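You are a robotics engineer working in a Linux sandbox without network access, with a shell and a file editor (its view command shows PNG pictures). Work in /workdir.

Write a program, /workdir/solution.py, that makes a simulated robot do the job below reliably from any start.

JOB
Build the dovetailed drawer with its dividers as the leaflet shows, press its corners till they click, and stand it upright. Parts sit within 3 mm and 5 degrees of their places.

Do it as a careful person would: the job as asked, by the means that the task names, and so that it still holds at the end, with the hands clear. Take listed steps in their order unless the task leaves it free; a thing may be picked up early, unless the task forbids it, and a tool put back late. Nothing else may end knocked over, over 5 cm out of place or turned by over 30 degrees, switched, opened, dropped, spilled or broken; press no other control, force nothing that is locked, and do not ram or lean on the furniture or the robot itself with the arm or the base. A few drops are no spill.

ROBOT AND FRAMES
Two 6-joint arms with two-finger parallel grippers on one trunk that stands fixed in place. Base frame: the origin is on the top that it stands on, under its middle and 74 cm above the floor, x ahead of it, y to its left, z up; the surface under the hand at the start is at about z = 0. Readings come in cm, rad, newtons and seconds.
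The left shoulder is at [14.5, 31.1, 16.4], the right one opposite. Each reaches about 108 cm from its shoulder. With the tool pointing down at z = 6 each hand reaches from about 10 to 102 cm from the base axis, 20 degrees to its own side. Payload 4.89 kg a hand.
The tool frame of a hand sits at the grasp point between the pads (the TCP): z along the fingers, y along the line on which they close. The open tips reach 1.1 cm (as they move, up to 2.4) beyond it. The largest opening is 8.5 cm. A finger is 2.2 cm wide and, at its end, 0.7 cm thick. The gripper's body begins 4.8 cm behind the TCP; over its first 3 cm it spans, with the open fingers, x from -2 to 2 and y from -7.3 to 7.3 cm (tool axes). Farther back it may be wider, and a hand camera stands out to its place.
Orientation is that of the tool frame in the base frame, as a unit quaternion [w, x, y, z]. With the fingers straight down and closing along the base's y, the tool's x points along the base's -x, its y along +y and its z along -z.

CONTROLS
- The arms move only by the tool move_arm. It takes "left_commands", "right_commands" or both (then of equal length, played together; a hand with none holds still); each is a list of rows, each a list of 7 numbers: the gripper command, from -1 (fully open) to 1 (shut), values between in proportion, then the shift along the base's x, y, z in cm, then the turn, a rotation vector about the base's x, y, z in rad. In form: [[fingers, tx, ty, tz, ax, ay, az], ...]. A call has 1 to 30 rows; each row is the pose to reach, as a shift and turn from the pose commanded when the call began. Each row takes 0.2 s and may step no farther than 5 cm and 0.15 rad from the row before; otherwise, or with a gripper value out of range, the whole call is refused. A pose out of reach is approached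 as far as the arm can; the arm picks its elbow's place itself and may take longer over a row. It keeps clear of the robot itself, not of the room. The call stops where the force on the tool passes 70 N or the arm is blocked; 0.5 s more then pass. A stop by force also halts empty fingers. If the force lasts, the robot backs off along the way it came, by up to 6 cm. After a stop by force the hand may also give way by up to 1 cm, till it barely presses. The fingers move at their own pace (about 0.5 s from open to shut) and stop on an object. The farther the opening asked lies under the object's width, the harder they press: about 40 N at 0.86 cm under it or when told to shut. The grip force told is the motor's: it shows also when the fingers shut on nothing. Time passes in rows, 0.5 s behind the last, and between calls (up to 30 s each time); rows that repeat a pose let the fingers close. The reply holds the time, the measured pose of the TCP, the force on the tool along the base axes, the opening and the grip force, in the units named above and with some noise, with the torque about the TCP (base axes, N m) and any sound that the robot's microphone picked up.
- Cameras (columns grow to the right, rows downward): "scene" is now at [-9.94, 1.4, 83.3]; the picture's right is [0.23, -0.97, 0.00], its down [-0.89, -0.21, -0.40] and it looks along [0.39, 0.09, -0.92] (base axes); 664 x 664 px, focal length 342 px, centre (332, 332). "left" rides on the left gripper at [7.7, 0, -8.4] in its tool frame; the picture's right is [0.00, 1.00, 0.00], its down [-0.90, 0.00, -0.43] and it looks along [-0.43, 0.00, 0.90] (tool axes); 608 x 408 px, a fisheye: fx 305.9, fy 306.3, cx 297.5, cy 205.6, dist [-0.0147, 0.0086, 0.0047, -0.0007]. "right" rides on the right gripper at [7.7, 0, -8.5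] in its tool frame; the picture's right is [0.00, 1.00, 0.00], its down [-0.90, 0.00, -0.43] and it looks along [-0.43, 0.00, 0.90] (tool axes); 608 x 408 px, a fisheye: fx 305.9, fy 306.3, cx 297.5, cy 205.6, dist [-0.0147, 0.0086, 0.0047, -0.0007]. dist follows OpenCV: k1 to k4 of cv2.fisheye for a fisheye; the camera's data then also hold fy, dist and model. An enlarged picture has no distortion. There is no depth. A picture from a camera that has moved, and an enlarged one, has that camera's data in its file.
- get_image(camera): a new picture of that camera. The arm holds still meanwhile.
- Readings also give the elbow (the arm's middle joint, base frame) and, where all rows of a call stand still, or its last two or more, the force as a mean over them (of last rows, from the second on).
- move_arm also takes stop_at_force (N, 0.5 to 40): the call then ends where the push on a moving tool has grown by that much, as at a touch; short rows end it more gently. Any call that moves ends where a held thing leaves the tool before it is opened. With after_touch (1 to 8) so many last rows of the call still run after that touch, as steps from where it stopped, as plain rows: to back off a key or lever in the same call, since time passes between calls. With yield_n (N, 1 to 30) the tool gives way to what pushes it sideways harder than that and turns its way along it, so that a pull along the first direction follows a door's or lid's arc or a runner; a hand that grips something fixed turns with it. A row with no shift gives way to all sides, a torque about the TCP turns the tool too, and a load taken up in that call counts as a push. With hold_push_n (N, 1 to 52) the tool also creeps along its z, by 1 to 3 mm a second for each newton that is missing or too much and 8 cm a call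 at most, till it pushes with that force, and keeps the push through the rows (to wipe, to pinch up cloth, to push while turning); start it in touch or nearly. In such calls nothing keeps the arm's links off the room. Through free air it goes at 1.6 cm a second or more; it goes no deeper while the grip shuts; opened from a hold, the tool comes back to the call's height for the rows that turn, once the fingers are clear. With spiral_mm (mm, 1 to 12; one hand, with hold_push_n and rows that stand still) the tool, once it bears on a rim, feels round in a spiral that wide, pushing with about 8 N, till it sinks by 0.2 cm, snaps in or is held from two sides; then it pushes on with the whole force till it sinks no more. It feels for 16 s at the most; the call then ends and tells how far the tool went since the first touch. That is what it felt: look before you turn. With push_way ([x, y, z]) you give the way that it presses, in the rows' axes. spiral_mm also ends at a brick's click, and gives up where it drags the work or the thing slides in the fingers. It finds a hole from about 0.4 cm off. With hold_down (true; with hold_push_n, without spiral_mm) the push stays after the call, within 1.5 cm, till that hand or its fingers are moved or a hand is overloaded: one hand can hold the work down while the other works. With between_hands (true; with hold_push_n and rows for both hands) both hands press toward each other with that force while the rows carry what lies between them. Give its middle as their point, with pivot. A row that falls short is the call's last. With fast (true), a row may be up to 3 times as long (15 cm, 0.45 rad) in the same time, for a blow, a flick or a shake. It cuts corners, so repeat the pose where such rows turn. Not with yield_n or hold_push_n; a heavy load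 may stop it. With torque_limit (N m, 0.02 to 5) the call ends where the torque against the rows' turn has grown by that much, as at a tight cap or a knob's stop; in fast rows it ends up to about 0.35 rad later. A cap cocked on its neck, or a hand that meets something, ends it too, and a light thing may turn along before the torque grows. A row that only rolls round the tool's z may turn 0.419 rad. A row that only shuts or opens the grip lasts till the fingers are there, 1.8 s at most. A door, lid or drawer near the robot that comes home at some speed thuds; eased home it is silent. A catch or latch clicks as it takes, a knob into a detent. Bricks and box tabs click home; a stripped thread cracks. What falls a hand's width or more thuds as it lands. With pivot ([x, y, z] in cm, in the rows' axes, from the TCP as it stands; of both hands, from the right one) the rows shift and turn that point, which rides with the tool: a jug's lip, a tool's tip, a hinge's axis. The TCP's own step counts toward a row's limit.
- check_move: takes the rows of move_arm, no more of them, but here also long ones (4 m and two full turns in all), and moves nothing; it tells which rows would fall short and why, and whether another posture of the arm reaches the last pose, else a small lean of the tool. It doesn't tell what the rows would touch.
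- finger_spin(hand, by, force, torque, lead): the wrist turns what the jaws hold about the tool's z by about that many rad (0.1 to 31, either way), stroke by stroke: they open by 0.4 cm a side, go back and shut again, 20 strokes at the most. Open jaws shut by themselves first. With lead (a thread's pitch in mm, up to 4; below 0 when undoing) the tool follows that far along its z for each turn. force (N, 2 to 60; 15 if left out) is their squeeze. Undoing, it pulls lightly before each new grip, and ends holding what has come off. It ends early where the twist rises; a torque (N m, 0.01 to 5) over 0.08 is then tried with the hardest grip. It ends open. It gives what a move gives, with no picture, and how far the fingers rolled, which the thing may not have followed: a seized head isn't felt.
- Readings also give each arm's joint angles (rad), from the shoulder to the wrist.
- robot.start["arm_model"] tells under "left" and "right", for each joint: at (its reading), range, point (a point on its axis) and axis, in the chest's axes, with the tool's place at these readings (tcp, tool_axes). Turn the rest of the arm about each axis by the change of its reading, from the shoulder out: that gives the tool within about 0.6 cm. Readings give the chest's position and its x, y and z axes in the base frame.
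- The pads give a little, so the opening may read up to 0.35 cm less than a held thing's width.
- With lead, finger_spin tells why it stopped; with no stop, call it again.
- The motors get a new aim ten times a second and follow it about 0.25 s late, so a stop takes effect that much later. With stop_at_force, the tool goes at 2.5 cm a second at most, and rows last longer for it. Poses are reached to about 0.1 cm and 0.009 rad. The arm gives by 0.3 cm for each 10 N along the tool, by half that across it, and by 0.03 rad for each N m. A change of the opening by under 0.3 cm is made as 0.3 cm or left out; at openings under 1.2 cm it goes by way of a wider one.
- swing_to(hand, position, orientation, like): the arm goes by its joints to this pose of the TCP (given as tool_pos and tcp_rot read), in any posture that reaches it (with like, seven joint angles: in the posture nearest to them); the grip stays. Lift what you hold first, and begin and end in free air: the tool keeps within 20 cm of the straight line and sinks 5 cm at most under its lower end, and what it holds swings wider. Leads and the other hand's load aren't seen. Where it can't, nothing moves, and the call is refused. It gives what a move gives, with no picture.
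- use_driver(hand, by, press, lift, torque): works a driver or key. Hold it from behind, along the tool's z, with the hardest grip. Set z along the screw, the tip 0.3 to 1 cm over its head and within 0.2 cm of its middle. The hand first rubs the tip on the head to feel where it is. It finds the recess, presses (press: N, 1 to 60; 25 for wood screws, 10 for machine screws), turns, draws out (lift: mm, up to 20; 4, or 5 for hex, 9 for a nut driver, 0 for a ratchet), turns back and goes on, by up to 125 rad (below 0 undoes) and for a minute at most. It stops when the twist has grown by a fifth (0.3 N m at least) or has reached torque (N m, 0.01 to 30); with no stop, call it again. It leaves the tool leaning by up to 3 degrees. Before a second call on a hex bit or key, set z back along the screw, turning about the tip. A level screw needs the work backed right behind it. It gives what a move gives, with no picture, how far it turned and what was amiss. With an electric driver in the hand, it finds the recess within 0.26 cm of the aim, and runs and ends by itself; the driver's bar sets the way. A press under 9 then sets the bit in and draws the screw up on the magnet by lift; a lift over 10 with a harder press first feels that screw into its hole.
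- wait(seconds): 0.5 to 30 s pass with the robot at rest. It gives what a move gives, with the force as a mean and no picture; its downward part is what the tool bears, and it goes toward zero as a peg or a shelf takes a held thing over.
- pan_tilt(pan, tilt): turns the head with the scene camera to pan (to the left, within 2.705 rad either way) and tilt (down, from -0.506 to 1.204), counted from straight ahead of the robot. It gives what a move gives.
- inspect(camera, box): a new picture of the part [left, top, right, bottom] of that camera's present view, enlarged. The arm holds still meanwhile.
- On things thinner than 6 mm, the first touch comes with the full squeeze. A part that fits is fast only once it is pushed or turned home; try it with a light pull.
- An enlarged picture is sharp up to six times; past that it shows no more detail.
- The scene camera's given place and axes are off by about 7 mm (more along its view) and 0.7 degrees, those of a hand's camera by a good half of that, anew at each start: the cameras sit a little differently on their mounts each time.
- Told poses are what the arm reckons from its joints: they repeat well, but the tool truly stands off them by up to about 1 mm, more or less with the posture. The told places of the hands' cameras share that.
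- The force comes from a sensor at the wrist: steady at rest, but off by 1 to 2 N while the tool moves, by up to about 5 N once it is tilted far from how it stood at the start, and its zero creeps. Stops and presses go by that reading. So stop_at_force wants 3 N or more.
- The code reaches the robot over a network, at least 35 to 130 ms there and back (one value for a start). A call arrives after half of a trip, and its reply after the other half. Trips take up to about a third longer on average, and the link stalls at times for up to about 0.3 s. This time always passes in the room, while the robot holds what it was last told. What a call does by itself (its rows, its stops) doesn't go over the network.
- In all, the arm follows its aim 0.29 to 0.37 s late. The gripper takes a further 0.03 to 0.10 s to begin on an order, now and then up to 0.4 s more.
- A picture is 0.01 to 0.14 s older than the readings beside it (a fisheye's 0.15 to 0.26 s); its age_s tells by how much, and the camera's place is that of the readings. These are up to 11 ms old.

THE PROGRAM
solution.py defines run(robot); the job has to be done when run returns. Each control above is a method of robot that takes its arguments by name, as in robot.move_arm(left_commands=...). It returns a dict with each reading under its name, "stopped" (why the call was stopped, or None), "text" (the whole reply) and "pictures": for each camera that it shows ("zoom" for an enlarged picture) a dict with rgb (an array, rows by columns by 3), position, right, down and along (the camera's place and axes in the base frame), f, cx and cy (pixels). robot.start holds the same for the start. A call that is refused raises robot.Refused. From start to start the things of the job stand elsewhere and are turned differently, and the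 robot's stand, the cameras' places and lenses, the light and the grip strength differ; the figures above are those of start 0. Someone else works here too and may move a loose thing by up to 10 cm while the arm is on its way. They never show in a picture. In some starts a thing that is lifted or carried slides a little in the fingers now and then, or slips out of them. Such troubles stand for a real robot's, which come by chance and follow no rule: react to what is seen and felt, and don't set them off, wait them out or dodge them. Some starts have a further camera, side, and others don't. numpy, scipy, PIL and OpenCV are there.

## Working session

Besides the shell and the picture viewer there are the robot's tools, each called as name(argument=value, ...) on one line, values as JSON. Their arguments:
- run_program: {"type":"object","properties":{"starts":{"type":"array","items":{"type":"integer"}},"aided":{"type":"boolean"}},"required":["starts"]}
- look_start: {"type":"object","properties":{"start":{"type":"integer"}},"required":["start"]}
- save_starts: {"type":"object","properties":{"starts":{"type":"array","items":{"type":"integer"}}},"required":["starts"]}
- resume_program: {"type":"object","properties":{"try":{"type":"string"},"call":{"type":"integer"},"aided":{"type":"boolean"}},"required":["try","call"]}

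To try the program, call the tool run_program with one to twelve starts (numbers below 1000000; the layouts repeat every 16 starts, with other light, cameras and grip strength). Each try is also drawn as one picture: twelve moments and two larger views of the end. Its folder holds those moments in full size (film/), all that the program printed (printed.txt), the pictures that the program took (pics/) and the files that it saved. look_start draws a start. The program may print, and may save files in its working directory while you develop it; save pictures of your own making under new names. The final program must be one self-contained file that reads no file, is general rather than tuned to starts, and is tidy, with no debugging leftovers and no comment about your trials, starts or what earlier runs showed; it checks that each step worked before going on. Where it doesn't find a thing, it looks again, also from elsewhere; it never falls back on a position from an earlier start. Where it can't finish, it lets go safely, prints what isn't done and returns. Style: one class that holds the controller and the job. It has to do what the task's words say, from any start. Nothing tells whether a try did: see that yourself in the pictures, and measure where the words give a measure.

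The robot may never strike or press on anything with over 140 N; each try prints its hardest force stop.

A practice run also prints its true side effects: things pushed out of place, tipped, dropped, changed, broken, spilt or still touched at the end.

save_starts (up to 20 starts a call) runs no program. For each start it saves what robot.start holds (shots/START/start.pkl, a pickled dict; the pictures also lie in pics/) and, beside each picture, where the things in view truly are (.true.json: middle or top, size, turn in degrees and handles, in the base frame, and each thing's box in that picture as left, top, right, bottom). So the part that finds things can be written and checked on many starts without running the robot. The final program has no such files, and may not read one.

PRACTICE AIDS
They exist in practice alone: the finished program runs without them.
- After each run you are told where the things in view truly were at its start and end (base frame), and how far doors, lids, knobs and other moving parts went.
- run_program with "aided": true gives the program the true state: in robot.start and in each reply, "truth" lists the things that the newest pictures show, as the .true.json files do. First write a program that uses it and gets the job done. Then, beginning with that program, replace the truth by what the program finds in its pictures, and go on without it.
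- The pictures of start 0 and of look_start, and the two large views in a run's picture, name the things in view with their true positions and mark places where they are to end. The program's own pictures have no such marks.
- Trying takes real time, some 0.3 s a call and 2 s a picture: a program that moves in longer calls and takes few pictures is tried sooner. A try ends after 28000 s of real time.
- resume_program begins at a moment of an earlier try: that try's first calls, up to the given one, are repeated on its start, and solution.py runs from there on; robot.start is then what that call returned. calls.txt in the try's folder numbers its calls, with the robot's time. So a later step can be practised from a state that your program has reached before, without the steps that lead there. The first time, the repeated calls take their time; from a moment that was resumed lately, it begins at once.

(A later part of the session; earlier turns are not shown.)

```bash
cd /workdir && wc -l src/*.py && cat src/a_geo.py
```

```text
   594 src/a_geo.py
   173 src/b_arm.py
   117 src/c_models.py
   182 src/d_robot.py
   283 src/e_seeing.py
   240 src/f_handling.py
   238 src/g_job.py
   135 src/x_debug.py
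    40 src/x_drops.py
    40 src/x_probe.py
  2042 total
import functools
import itertools
from types import SimpleNamespace as Record

import cv2
import numpy as np
from scipy import fft
from scipy.spatial import ConvexHull, KDTree
from scipy.spatial.transform import Rotation

# ---------------------------------------------------------------- rigid motions (cm, rad)

X, Y, Z = np.eye(3)
E, SAME = np.eye(6), np.eye(4)


def pose(place=(0, 0, 0), axes=None):
    matrix = np.eye(4)
    matrix[:3, 3] = place
    if axes is not None:
        matrix[:3, :3] = axes
    return matrix


def shift(x=0.0, y=0.0, z=0.0):
    return pose((x, y, z))


def turn(vector, about=(0, 0, 0)):
    """Rotation by a rotation vector about a point."""
    axes = Rotation.from_rotvec(vector).as_matrix()
    return pose(np.asarray(about) - axes @ about, axes)


def spin(axis, degrees, about=(0, 0, 0)):
    return turn(np.asarray(axis) * np.radians(degrees), about)


def inverse(matrix):
    return pose(-matrix[:3, :3].T @ matrix[:3, 3], matrix[:3, :3].T)


def apply(matrix, points):
    return np.asarray(points, float) @ matrix[:3, :3].T + matrix[:3, 3]


def difference(start, end, point=(0, 0, 0)):
    """Shift of a body's point and turn of the body (base axes) from one pose to another."""
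    angle = Rotation.from_matrix(end[:3, :3] @ start[:3, :3].T).as_rotvec()
    return np.r_[apply(end, point) - apply(start, point), angle]


def moved(matrix, step, point=(0, 0, 0)):
    """The pose after such a shift and turn."""
    return pose(step[:3]) @ turn(step[3:], apply(matrix, point)) @ matrix


def unit(vectors):
    return vectors / np.linalg.norm(vectors, axis=-1, keepdims=True)


def heading(vector):
    return np.degrees(np.arctan2(vector[1], vector[0]))


# ---------------------------------------------------------------- solids


def block(xs, ys, zs):
    return np.array(list(itertools.product(xs, ys, zs)), float)


def bulk(pieces):
    """A union of convex pieces, each given by its corners."""
    faces = [np.unique(ConvexHull(corners).equations.round(6), axis=0) for corners in pieces]
    most = max(map(len, faces))
    corners = np.vstack(pieces)
    low, high = corners.min(0), corners.max(0)
    return Record(planes=np.array([np.vstack([f, np.repeat(f[:1], most - len(f), 0)]) for f in faces]),
                  middle=(low + high) / 2, box=block(*zip(low, high)))


def centre(body):
    return apply(body.pose, body.shape.middle)


def corners(body):
    return apply(body.pose, body.shape.box)


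def distance(shape, points):
    """How far points (in the shape's frame) are outside it; an underestimate off its corners."""
    return (shape.planes[..., :3] @ points.T + shape.planes[..., 3:]).max(1).min(0)


def as_balls(points):
    return np.c_[points, np.zeros(len(points))]


def gap(balls, others):
    """For each ball (centre and radius), its gap to the nearest of the others."""
    return (np.linalg.norm(balls[:, None, :3] - others[:, :3], axis=2) - others[:, 3]).min(1) - balls[:, 3]


def clearance(balls, body):
    if hasattr(body, "balls"):
        return gap(balls, body.balls)
    return distance(body.shape, apply(inverse(body.pose), balls[:, :3])) - balls[:, 3]


def plank(shape):
    """The frame and half size of the box round a board: x along its length, y across its width."""
    low, high = shape.points.min(0), shape.points.max(0)
    order = np.argsort(low - high)
    x, y, _ = np.eye(3)[order]
    return pose((low + high) / 2, np.c_[x, y, np.cross(x, y)]), (high - low)[order] / 2


def twins(shape):
    """The turns of a board, in its own frame, that leave its outline about as it is."""
    frame = plank(shape)[0]
    return [SAME] + [frame @ spin(axis, 180) @ inverse(frame) for axis in (X, Y, Z)]


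def solid(pieces, rounded=(), outline=False, spacing=0.5):
    """A bulk with samples along its true edges, to be found in pictures; its rounded pieces have no edges."""
    shape, segments = bulk(pieces), []
    shape.planes = bulk(pieces + list(rounded)).planes
    for corners in pieces:
        hull = ConvexHull(corners)
        for i, (triangle, others) in enumerate(zip(hull.simplices, hull.neighbors)):
            for k, j in enumerate(others):
                if j > i and hull.equations[i, :3] @ hull.equations[j, :3] < 0.999:
                    segments.append(corners[np.delete(triangle, k)])
    samples = []
    for a, b in segments:
        length = np.linalg.norm(b - a)
        count = max(2, int(round(length / spacing))) if length > 0.3 else 0
        samples += [np.r_[a + (b - a) * (i + 0.5) / count, (b - a) / length, length / count / 2]
                    for i in range(count)]
    samples = np.array(samples)
    across = unit(np.cross(samples[:, 3:6], [0.53, 0.61, 0.59]))
    filled = np.zeros(len(samples))
    for angle in (np.arange(72) + 0.3) * np.pi / 36:
        probe = samples[:, :3] + 0.01 * (np.cos(angle) * across + np.sin(angle) * np.cross(samples[:, 3:6], across))
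        filled += distance(shape, probe) < 1e-5
    samples = samples[(abs(filled - 36) > 1) & (filled < 68)]
    samples = samples[np.unique(samples[:, :3].round(2), axis=0, return_index=True)[1]]
    shape.points, shape.tangents, shape.reach = samples[:, :3], samples[:, 3:6], samples[:, 6]
    shape.outline = np.full(len(samples), outline)
    return shape


def hidden(body, points, eye):
    """Which points a body, be it a solid or a set of balls, hides from the eye."""
    if len(points) > 600:
        return np.concatenate([hidden(body, half, eye) for half in np.array_split(points, 2)])
    if hasattr(body, "balls"):
        rays, centres = points - eye, body.balls[:, :3] - eye
        along = np.clip(centres @ rays.T / (rays ** 2).sum(1), 0, 1)
        return (np.linalg.norm(along[..., None] * rays - centres[:, None], axis=2) < body.balls[:, 3:]).any(0)
    back = inverse(body.pose)
    points, eye = apply(back, points), apply(back, eye)
    normals, offsets = body.shape.planes[..., :3], body.shape.planes[..., 3:] + 0.004
    start, slope = normals @ points.T + offsets, normals @ (eye - points).T
    with np.errstate(divide="ignore", invalid="ignore"):
        crossing = -start / slope
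    enter = np.where(slope < 0, crossing, 0).max(1)
    leave = np.where(slope >= 0, crossing, 1).min(1)
    return (np.maximum(enter, 0) < np.minimum(leave, 1)).any(0)


# ---------------------------------------------------------------- pictures


def project(view, points):
    local = apply(inverse(view.pose), points)
    return local[..., :2] / np.maximum(local[..., 2:], 1e-3) * view.f + view.centre


def sample(image, pixels):
    flat = pixels.reshape(len(pixels), -1, 2).astype(np.float32)
    values = cv2.remap(image, flat[..., 0], flat[..., 1], cv2.INTER_LINEAR, borderMode=cv2.BORDER_REPLICATE)
    return values.reshape(pixels.shape[:-1] + image.shape[2:])


def visible_edges(view, body, scenery):
    """The edge samples of a body that the view shows: place, pixel, pixel normal, pixel half length."""
    shape = body.shape
    points = apply(body.pose, shape.points)
    pixels = project(view, points)
    ends = project(view, points + shape.tangents @ body.pose[:3, :3].T * shape.reach[:, None]) - pixels
    reach = np.linalg.norm(ends, axis=1)
    depth = apply(inverse(view.pose), points)[:, 2]
    keep = (depth > 3) & (reach > 1) & (pixels > 6).all(1) & (pixels < np.array(view.image.shape[1::-1]) - 7).all(1)
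    if shape.outline.any():
        sight = shape.points - apply(inverse(body.pose), view.pose[:3, 3])
        keep &= ~shape.outline | (distance(shape, shape.points + 0.05 * unit(sight)) > 0)
    for other in [body] + [b for b in scenery if b is not body] + view.screens:
        index = np.flatnonzero(keep)
        keep[index] = ~hidden(other, points[index], view.pose[:3, 3])
    normals = ends[keep][:, ::-1] * [1, -1] / reach[keep, None]
    return Record(points=points[keep], pixels=pixels[keep], normals=normals, reach=reach[keep],
                  scale=view.f / depth[keep], index=np.flatnonzero(keep), kind=abs(shape.tangents[keep]).argmax(1))


def balance(kinds):
    """Weights that keep a part's many long edges from drowning its few cross edges."""
    return 1 / np.sqrt(np.bincount(kinds)[kinds] + 10)


def edge_profiles(view, edges, span):
    """Colour contrast across each edge sample, for pixel offsets from -span to span."""
    offsets = np.arange(-span - 1, span + 2)
    along = edges.normals[:, ::-1] * [-1, 1] * np.minimum(edges.reach, 14)[:, None] * 0.85
    grid = (edges.pixels[:, None, None] + offsets[:, None, None] * edges.normals[:, None, None]
            + np.linspace(-1, 1, 11)[:, None] * along[:, None, None])
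    colours = sample(view.image, grid).mean(2)
    return np.linalg.norm(colours[:, 2:] - colours[:, :-2], axis=2)


def match_edges(view, edges, radius):
    """Offset (px) and trust of the picture edge that best answers each sample within the radius (cm)."""
    window = np.maximum(radius * edges.scale, 2.0)[:, None]
    span = int(min(window.max(), 40)) + 4
    contrast = edge_profiles(view, edges, span)
    offsets = np.arange(-span + 1, span)
    left, middle, right = contrast[:, :-2], contrast[:, 1:-1], contrast[:, 2:]
    peaks = (middle >= left) & (middle > right) & (abs(offsets) <= window + 0.5)
    merit = peaks * np.sqrt(middle) * np.exp(-(offsets / window) ** 2)
    rows, best = np.arange(len(merit)), merit.argmax(1)
    left, middle, right = left[rows, best], middle[rows, best], right[rows, best]
    found = offsets[best] + 0.5 * (left - right) / np.minimum(left - 2 * middle + right, -1e-6)
    floor = np.percentile(contrast, 25, axis=1)
    strength = np.maximum(middle - floor - view.grain, 0) * (merit[rows, best] > 0)
    return np.clip(found, -span, span), strength ** 2 / (strength ** 2 + (3 * view.grain) ** 2)


def lonely(edge_sets):
    """Trust in each sample: low where another edge runs close beside it and blurs into it."""
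    pixels, normals, reach = (np.concatenate([getattr(e, k) for e in edge_sets]) for k in ("pixels", "normals", "reach"))
    near = KDTree(pixels).query(pixels, list(range(1, 13)))[1].clip(0, len(pixels) - 1)
    across = abs(np.einsum("ijk,ik->ij", pixels[near] - pixels[:, None], normals))
    along = abs(np.einsum("ijk,ik->ij", pixels[near] - pixels[:, None], normals[:, ::-1] * [-1, 1]))
    parallel = abs(np.einsum("ijk,ik->ij", normals[near], normals)) > 0.9
    close = ((across > 0.7) & (across < 4.5) & (along < reach[near] + 1) & parallel).any(1)
    return np.split(np.where(close, 0.08, 1.0), np.cumsum([len(edges.reach) for edges in edge_sets])[:-1])


def fit(views, bodies, scenery=(), radii=(0.2, 0.12, 0.07, 0.05), mounts=()):
    """Moves the bodies (and the cameras, within their own doubt) till their edges lie on the pictures' edges.

    Bodies, stances and mounts each have a pose and a doubt: the spread of shift and turn, in their own axes,
    about where they are on entry.  Each body is left with the share of its edges that were found."""
    stances = list({id(v.stance): v.stance for v in views}.values())
    unknowns = list(bodies) + stances + list(mounts)
    slot = {id(u): slice(6 * i, 6 * i + 6) for i, u in enumerate(unknowns)}
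    pivots = [b.shape.middle for b in bodies] + [np.zeros(3)] * (len(unknowns) - len(bodies))
    priors = [getattr(u, "told", u.pose) for u in unknowns]
    everything = list(bodies) + list(scenery)

    def levers(points, gradient, pivot):
        return np.hstack([gradient, np.cross(points - pivot, gradient)])

    for radius in radii:
        rows, errors, trusts, spreads, owners = [], [], [], [], []
        for view in views:
            view.pose = view.stance.pose @ view.mount.pose
            sets = [visible_edges(view, body, everything) for body in bodies]
            for number, (body, edges, clear) in enumerate(zip(bodies, sets, lonely(sets))):
                if len(edges.points) == 0:
                    continue
                found, trust = match_edges(view, edges, radius)
                slant = np.einsum("ij,ij->i", edges.normals, edges.pixels - view.centre) / view.f
                gradient = np.c_[edges.normals, -slant] @ view.pose[:3, :3].T * edges.scale[:, None]
                row = np.zeros((len(found), 6 * len(unknowns)))
                row[:, slot[id(body)]] = levers(edges.points, gradient, centre(body))
                row[:, slot[id(view.stance)]] = -levers(edges.points, gradient, view.stance.pose[:3, 3])
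                if id(view.mount) in slot:
                    local = levers(edges.points, gradient, view.pose[:3, 3]).reshape(-1, 2, 3)
                    row[:, slot[id(view.mount)]] = -(local @ view.stance.pose[:3, :3]).reshape(-1, 6)
                rows.append(row)
                errors.append(found)
                trusts.append(np.c_[trust, clear])
                spreads.append(np.c_[np.hypot(0.6, 0.012 * edges.scale), np.hypot(0.5, 0.3 * radius * edges.scale)])
                owners.append(np.c_[np.full(len(found), number), edges.kind])
        if not rows:
            for body in bodies:
                body.share, body.seen = 0.0, 0
            return
        rows, errors, trusts, spreads, owners = map(np.concatenate, (rows, errors, trusts, spreads, owners))
        belief, pull = np.zeros((rows.shape[1],) * 2), np.zeros(rows.shape[1])
        for unknown, pivot, prior in zip(unknowns, pivots, priors):
            axes = np.kron(np.eye(2), prior[:3, :3])
            k = slot[id(unknown)]
            belief[k, k] = axes @ np.diag(np.asarray(unknown.doubt, float) ** -2) @ axes.T
            pull[k] = belief[k, k] @ difference(unknown.pose, prior, pivot)
        step = np.zeros(rows.shape[1])
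        for loose in (3, 2, 1, 1, 1):
            inlier = 1 / (1 + ((errors - rows @ step) / (loose * spreads[:, 1])) ** 2) ** 2
            weighted = rows.T * (trusts.prod(1) * inlier / spreads[:, 0] ** 2)
            information = weighted @ rows + belief
            step = np.linalg.solve(information, weighted @ errors + pull)
        for unknown, pivot in zip(unknowns, pivots):
            unknown.pose = moved(unknown.pose, step[slot[id(unknown)]], pivot)
    for view in views:
        view.pose = view.stance.pose @ view.mount.pose
    good = (abs(errors - rows @ step) < 2 * spreads[:, 1]) * trusts[:, 0]
    spread = np.sqrt(np.diag(np.linalg.inv(information)))
    for number, body in enumerate(bodies):
        mine = owners[:, 0] == number
        body.seen = int(mine.sum())
        body.share = float(np.average(good[mine], weights=balance(owners[mine, 1]))) if body.seen else 0.0
        body.spread = spread[slot[id(body)]]


def refit(views, body, scenery, radii, slide=0.5, mounts=()):
    """Fits a body that rests on the table: it may slide and turn there, but hardly rise or tilt."""
    upright = abs(body.pose[2, :3]) > 0.7
< truncated lines 332-342 >
...* octave / 4) for order in ((1, 0), (0, 1)))
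        xx, xy, yy = (np.einsum("ijk,ijk->ij", a, b) * view.mask for a, b in ((dx, dx), (dx, dy), (dy, dy)))
        angles = np.arange(12, dtype=np.float32)[:, None, None] * np.pi / 6
        aligned = np.sqrt(np.maximum(1.5 * (xx - yy) * np.cos(angles) + 3 * xy * np.sin(angles) - (xx + yy) / 2, 0))
        aligned /= aligned + 12
        view.maps[octave] = np.vstack(np.uint8(128.5 + 127 * (aligned - aligned.mean(0))))
    return view.maps[octave]


def search(views, body, steps, scenery=(), blur=0.1, samples=250):
    """Moves a body by the one of the steps (shift and turn, base axes) that lays its edges on the most contrast."""
    score, middle = np.zeros(len(steps)), centre(body)
    turns = Rotation.from_rotvec(steps[:, 3:]).as_matrix()
    for view in views:
        edges = visible_edges(view, body, scenery)
        if len(edges.points) == 0:
            continue
        pick = slice(None, None, len(edges.points) // samples + 1)
        maps, size = edge_maps(view, 0.5 * blur * np.median(edges.scale)), np.array(view.mask.shape[::-1])
        rows = np.round(np.angle(edges.normals[pick] @ [1, 1j]) * 12 / np.pi) % 12 * size[1]
        weights = balance(edges.kind)[pick] * pick.step
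        lens = np.c_[np.eye(3, 2) * view.f, np.r_[view.centre, 1]] @ view.pose[:3, :3].T
        motions = lens @ np.dstack([turns, middle + steps[:, :3] - view.pose[:3, 3]])
        points = np.c_[edges.points[pick] - middle, np.ones(len(rows))].T.astype(np.float32)
        for k in range(0, len(steps), 2000):
            x, y, depth = (motions[k:k + 2000].astype(np.float32) @ points).transpose(1, 0, 2)
            x, y = (x / depth.clip(1)).clip(0, size[0] - 1), (y / depth.clip(1)).clip(0, size[1] - 1) + rows
            score[k:k + 2000] += (cv2.remap(maps, np.float32(x), np.float32(y), cv2.INTER_LINEAR) - 128.0) @ weights
    body.pose = moved(body.pose, steps[score.argmax()], body.shape.middle)
    return score.max()


def framed(view, points):
    """Which points lie in the picture with no arm before them."""
    pixels = project(view, points)
    inside = (pixels > 6).all(1) & (pixels < np.array(view.image.shape[1::-1]) - 7).all(1)
    for screen in view.screens:
        inside[inside] = ~hidden(screen, points[inside], view.pose[:3, 3])
    return inside


def masked(view, known):
    """The view without what it shows of the known bodies."""
    mask = view.mask.copy()
    for body in known:
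        outline = project(view, apply(body.pose, body.shape.points))
        cv2.fillConvexPoly(mask, cv2.convexHull(outline.clip(-3000, 3000).astype(np.int32)), 0)
    return Record(**{**vars(view), "mask": cv2.erode(mask, np.ones((9, 9))), "maps": {}})


def unexplained(view, known, ruddy):
    """The view without the edges of the known bodies, and only where it is so much redder than on the whole."""
    red = cv2.medianBlur(np.log((view.image[..., 0] + 4) / (view.image[..., 1] + 4)), 5)
    mask = view.mask * cv2.dilate(np.uint8(red > np.median(red) + ruddy), np.ones((9, 9)))
    for body in known:
        edges = visible_edges(view, body, known)
        half = edges.normals[:, ::-1] * [-1, 1] * edges.reach[:, None]
        cv2.polylines(mask, np.stack([edges.pixels - half, edges.pixels + half], 1).round().astype(np.int32), False, 0, 7)
    return Record(**{**vars(view), "mask": mask, "maps": {}})


def sighted(view, height):
    """The point at this height in the middle of the picture."""
    eye = view.pose[:3, 3]
    sight = view.pose[:3, :3] @ np.r_[np.divide(view.mask.shape[::-1], 2) - view.centre, view.f]
    return eye + sight * (height - eye[2]) / sight[2]


def table_grid(view, height, size, pitch):
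    xs, ys = sighted(view, 0)[:2, None] + (np.arange(size) - size // 2) * pitch
    return np.stack(np.meshgrid(xs, ys, height, indexing="ij"), -1)[:, :, 0]


def scan(view, body):
    """Likely places and turns (score, middle, yaw) of a low body: its level edges are correlated with those of
    the picture as laid out flat at their height."""
    size, pitch = 256, 0.28
    shape, middle = body.shape, centre(body)
    points, tangents = apply(body.pose, shape.points), shape.tangents @ body.pose[:3, :3].T
    level = (abs(tangents[:, 2]) < 0.1) & ~hidden(body, points, middle + 45 * Z)
    places = (points - middle) @ [1, 1j, 0]
    weights = (tangents @ [1, 1j, 0]) ** 2 * shape.reach * balance(abs(shape.tangents).argmax(1))
    layers, guesses, grid = [], [], table_grid(view, middle[2], size, pitch)
    for height in np.unique(points[level, 2].round()):
        layer = level & (points[:, 2].round() == height)
        pixels = project(view, table_grid(view, points[layer, 2].mean(), size, pitch))
        plan = cv2.GaussianBlur(sample(view.image, pixels), (0, 0), 0.8)
        field = -((cv2.Sobel(plan, cv2.CV_32F, 0, 1) + 1j * cv2.Sobel(plan, cv2.CV_32F, 1, 0)) ** 2).sum(2)
        field *= sample(view.mask, pixels) / (abs(field) + 30 * np.sqrt(abs(field)) + 1)
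        layers.append((layer, fft.fft2(field.astype(np.complex64))))
    for yaw in range(0, 360, 3):
        twist, product = np.exp(1j * np.radians(yaw)), 0
        for layer, spectrum in layers:
            cells, template = places[layer] * twist / pitch, np.zeros((size, size), np.complex64)
            np.add.at(template, (cells.real.round().astype(int), cells.imag.round().astype(int)),
                      weights[layer] * twist ** 2)
            product = product + spectrum * fft.fft2(template).conj()
        score = fft.ifft2(product).real.copy()
        for _ in range(2):
            i, j = np.unravel_index(score.argmax(), score.shape)
            guesses.append((score[i, j], grid[i, j], yaw))
            cv2.circle(score, (int(j), int(i)), 9, 0, -1)
    return guesses


def sweep(view, body):
    """Likely places and turns (score, middle, yaw) of a tall body, whose looks change from place to place."""
    middle, steps, guesses = centre(body), lattice((E[0], 7.8, 0.6), (E[1], 7.8, 0.6)), []
    for dx, dy, yaw in itertools.product((-15, 0, 15), (-15, 0, 15), range(0, 360, 6)):
        probe = Record(shape=body.shape, pose=slid(body, sighted(view, middle[2]) + (dx, dy, 0), yaw))
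        guesses.append((search([view], probe, steps, blur=0.6, samples=120), centre(probe), yaw))
    return guesses


def slid(body, middle, yaw):
    """The body's pose with its middle moved there and turned by so many degrees about the upright."""
    return pose(middle - centre(body)) @ spin(Z, yaw, centre(body)) @ body.pose


def candidates(views, body, known, count=12):
    """The likeliest distinct poses of a body in any of the views, each with its view."""
    finder = sweep if corners(body)[:, 2].max() > 8 else scan
    guesses = [(*guess, view) for view in views for guess in finder(masked(view, known), body)]
    chosen = []
    for _, middle, yaw, view in sorted(guesses, key=lambda guess: -guess[0]):
        if len(chosen) < count and all(view is not seen or np.linalg.norm(middle - other) > 2.5
                                       or np.cos(np.radians(yaw - angle)) < 0.9 for other, angle, seen in chosen):
            chosen.append((middle, yaw, view))
    return [(slid(body, middle, yaw), view) for middle, yaw, view in chosen]


def line_support(view, ends):
    """How clearly the view shows an edge between each pair of pixels."""
    size = np.array(view.mask.shape[::-1])
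    rows = np.round(np.angle((ends[:, 1] - ends[:, 0]) @ [1j, -1]) * 12 / np.pi) % 12 * size[1]
    pixels = np.linspace(ends[:, 0], ends[:, 1], 24, axis=1).clip(0, size - 1)
    return sample(edge_maps(view, 1.4), pixels + rows[:, None, None] * [0, 1]).mean(1) - 128


def strokes(view):
    """The boldest straight edges in a view, each as the rays to its two ends."""
    red, green, _ = np.moveaxis(view.image * (110 / view.image.mean()), 2, 0)
    detector = cv2.createLineSegmentDetector(scale=0.6)
    found = [detector.detect(np.uint8(layer.clip(0, 255)))[0] for layer in (1.2 * green, 3 * (red - green) + 40)]
    ends = np.vstack([lines for lines in found if lines is not None] + [np.eye(1, 4)[None]]).reshape(-1, 2, 2)
    ends = ends[np.argsort(-line_support(view, ends) * np.linalg.norm(ends[:, 1] - ends[:, 0], axis=1))[:50]]
    return np.dstack([ends - view.centre, np.full(ends.shape[:2], view.f)]) @ view.pose[:3, :3].T


def rods(views, length, known):
    """Distinct lines in space of this length, each by its two ends, that show as an edge in all the views."""
    rays, pieces = [strokes(view) for view in views], []
    for i, j in itertools.permutations(range(len(views)), 2):
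        eye, normals = views[i].pose[:3, 3], unit(np.cross(rays[j][:, 0], rays[j][:, 1]))
        depths = normals @ (views[j].pose[:3, 3] - eye) / (rays[i] @ normals.T + 1e-9)
        pieces += list((eye + depths[..., None] * rays[i][:, :, None]).swapaxes(1, 2).reshape(-1, 2, 3))
    pieces = np.reshape([(a, b) for a, b in pieces if np.linalg.norm(b - a) < length + 3
                         and -0.4 < min(a[2], b[2]) and max(a[2], b[2]) < 23], (-1, 2, 3))
    if len(pieces) == 0:
        return []
    reach = length * unit(pieces[:, 1:] - pieces[:, :1])
    lines = np.array([pieces.mean(1, keepdims=True) + reach * [[k / 10 - 0.5], [k / 10 + 0.5]] for k in range(-4, 5)])
    support = np.sqrt(np.clip([[line_support(view, project(view, ends)) for ends in lines] for view in views], 0, None))
    support, chosen = support.sum(0) * (lines[..., 2] > -0.6).all(2), []
    for rod in lines[support.argmax(0), np.arange(len(pieces))][np.argsort(-support.max(0))[:500]]:
        if (all(np.linalg.norm(np.cross(rod - a, unit(b - a)), axis=1).max() > 0.8 for a, b in chosen)
                and all(clearance(as_balls(rod), body).max() > 0.4 for body in known)):
            chosen.append(rod)
    return chosen[:24]


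def planks(views, half, known):
    """The likeliest poses of a box of this half size, longest along its x, however it lies among the known bodies."""
    shape, dice, guesses = solid([block(*zip(-half, half))]), np.random.default_rng(0), []
    for rod in rods(views, 2 * half[0], known):
        way, middle, trials = unit(rod[1] - rod[0]), rod.mean(0), []
        across = unit(np.cross(way, [0.01, 0.02, 1]))
        for roll, side in itertools.product(range(0, 360, 30), (-1, 1)):
            box = Record(shape=shape, pose=pose(middle, np.c_[way, across, np.cross(way, across)])
                         @ spin(X, roll) @ shift(0, half[1], side * half[2]))
            steps = lattice((np.r_[way, 0, 0, 0], 4, 0.4), (np.r_[np.cross(way, centre(box) - middle), way], 0.24, 0.08))
            box.support = search(views, box, steps, blur=0.25) if corners(box)[:, 2].min() > -2 else -np.inf
            trials.append(box)
        guesses += boldest(trials, 1)
    guesses = boldest(guesses, 10)
    for box, scale in itertools.product(guesses, (1, 0.5)):
        steps = dice.normal(0, [[0.4, 0.2, 0.2], [0.1, 0.02, 0.02]], (1500, 2, 3)) @ box.pose[:3, :3].T
        box.support = search(views, box, scale * steps.reshape(-1, 6), known, 0.25 * scale)
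    return [box.pose for box in boldest(guesses, 5)]


def boldest(guesses, count):
    return sorted(guesses, key=lambda guess: -guess.support)[:count]


def green_sheet(view):
    """The outline on the table around the large green patches in the view; None if there are none."""
    grid = table_grid(view, 0.2, 200, 0.4)
    pixels = project(view, grid)
    red, green, blue = np.moveaxis(sample(view.image, pixels), 2, 0)
    patches = np.uint8((green > 1.2 * red) & (green > 1.03 * blue) & (sample(view.mask, pixels) > 0.5))
    count, labels, stats, _ = cv2.connectedComponentsWithStats(cv2.morphologyEx(patches, cv2.MORPH_OPEN, np.ones((5, 5))))
    large = [label for label in range(1, count) if stats[label, cv2.CC_STAT_AREA] > 300]
    return cv2.convexHull(np.float32(grid[np.isin(labels, large), :2]))[:, 0] if large else None


def unslide(views, body, tool, scenery, far):
    """Moves a held body within the plane of the pads to where the views show it."""
    x, y, z = tool[:3, :3].T
    for halves, pitches, blur in (((far, far, far / 5), (0.25, 0.25, 0.025), 0.3), ((0.5, 0.5, 0.05), (0.06, 0.06, 0.006), 0.08)):
        slides = np.r_[x, 0, 0, 0], np.r_[z, 0, 0, 0], np.r_[np.cross(y, centre(body) - tool[:3, 3]), y]
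        search(views, body, lattice(*zip(slides, halves, pitches)), scenery, blur)


def lattice(*axes):
    """All sums of steps along the given (direction of six numbers, half range, pitch)."""
    steps = np.zeros((1, 6))
    for direction, half, pitch in axes:
        count = int(round(half / pitch))
        steps = (steps[:, None] + np.outer(np.arange(-count, count + 1) * pitch, direction)).reshape(-1, 6)
    return steps


def stance_doubt(spread):
    return [spread] * 3 + [spread / 35] * 3


def make_view(picture, mount, spread):
    """A picture with its camera, whose told place may be off by `spread` cm on top of the mount's error."""
    smooth = cv2.GaussianBlur(picture["rgb"].astype(np.float32), (0, 0), 0.8)
    band = cv2.blur(smooth, (9, 1))
    grain = np.percentile(np.linalg.norm(band[2:] - band[:-2], axis=2), 50)
    told, mask = camera_pose(picture), np.pad(np.ones(np.subtract(smooth.shape[:2], 6), np.float32), 3)
    return Record(image=smooth, stance=Record(pose=told, told=told, doubt=stance_doubt(spread)), mount=mount,
                  pose=told @ mount.pose, f=picture["f"], centre=np.array([picture["cx"], picture["cy"]]) - 0.5,
                  grain=max(1.5 * grain, 1.2), screens=[], mask=mask, maps={})


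def camera_pose(picture):
    axes = Rotation.from_matrix(np.c_[picture["right"], picture["down"], picture["along"]]).as_matrix()
    return pose(picture["position"], axes)


def union(members):
    """One solid out of several, each given with its pose."""
    most = max(shape.planes.shape[1] for shape, _ in members)
    planes = [np.pad(shape.planes @ inverse(place), ((0, 0), (0, most - shape.planes.shape[1]), (0, 0)), "edge")
              for shape, place in members]
    box = np.vstack([apply(place, shape.box) for shape, place in members])
    return Record(planes=np.vstack(planes), box=block(*zip(box.min(0), box.max(0))), middle=(box.min(0) + box.max(0)) / 2,
                  points=np.vstack([apply(place, shape.points) for shape, place in members]),
                  tangents=np.vstack([shape.tangents @ place[:3, :3].T for shape, place in members]),
                  reach=np.concatenate([shape.reach for shape, _ in members]),
                  outline=np.concatenate([shape.outline for shape, _ in members]))


def together(bodies):
    """One body out of several."""
    return Record(shape=union([(body.shape, body.pose) for body in bodies]), pose=SAME)


def lengthwise(body):
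    """The level direction in which a resting body is longest."""
    axis = body.pose[:3, (np.ptp(body.shape.box, axis=0) * (abs(body.pose[2, :3]) < 0.5)).argmax()]
    return unit(axis * [1, 1, 0])
```

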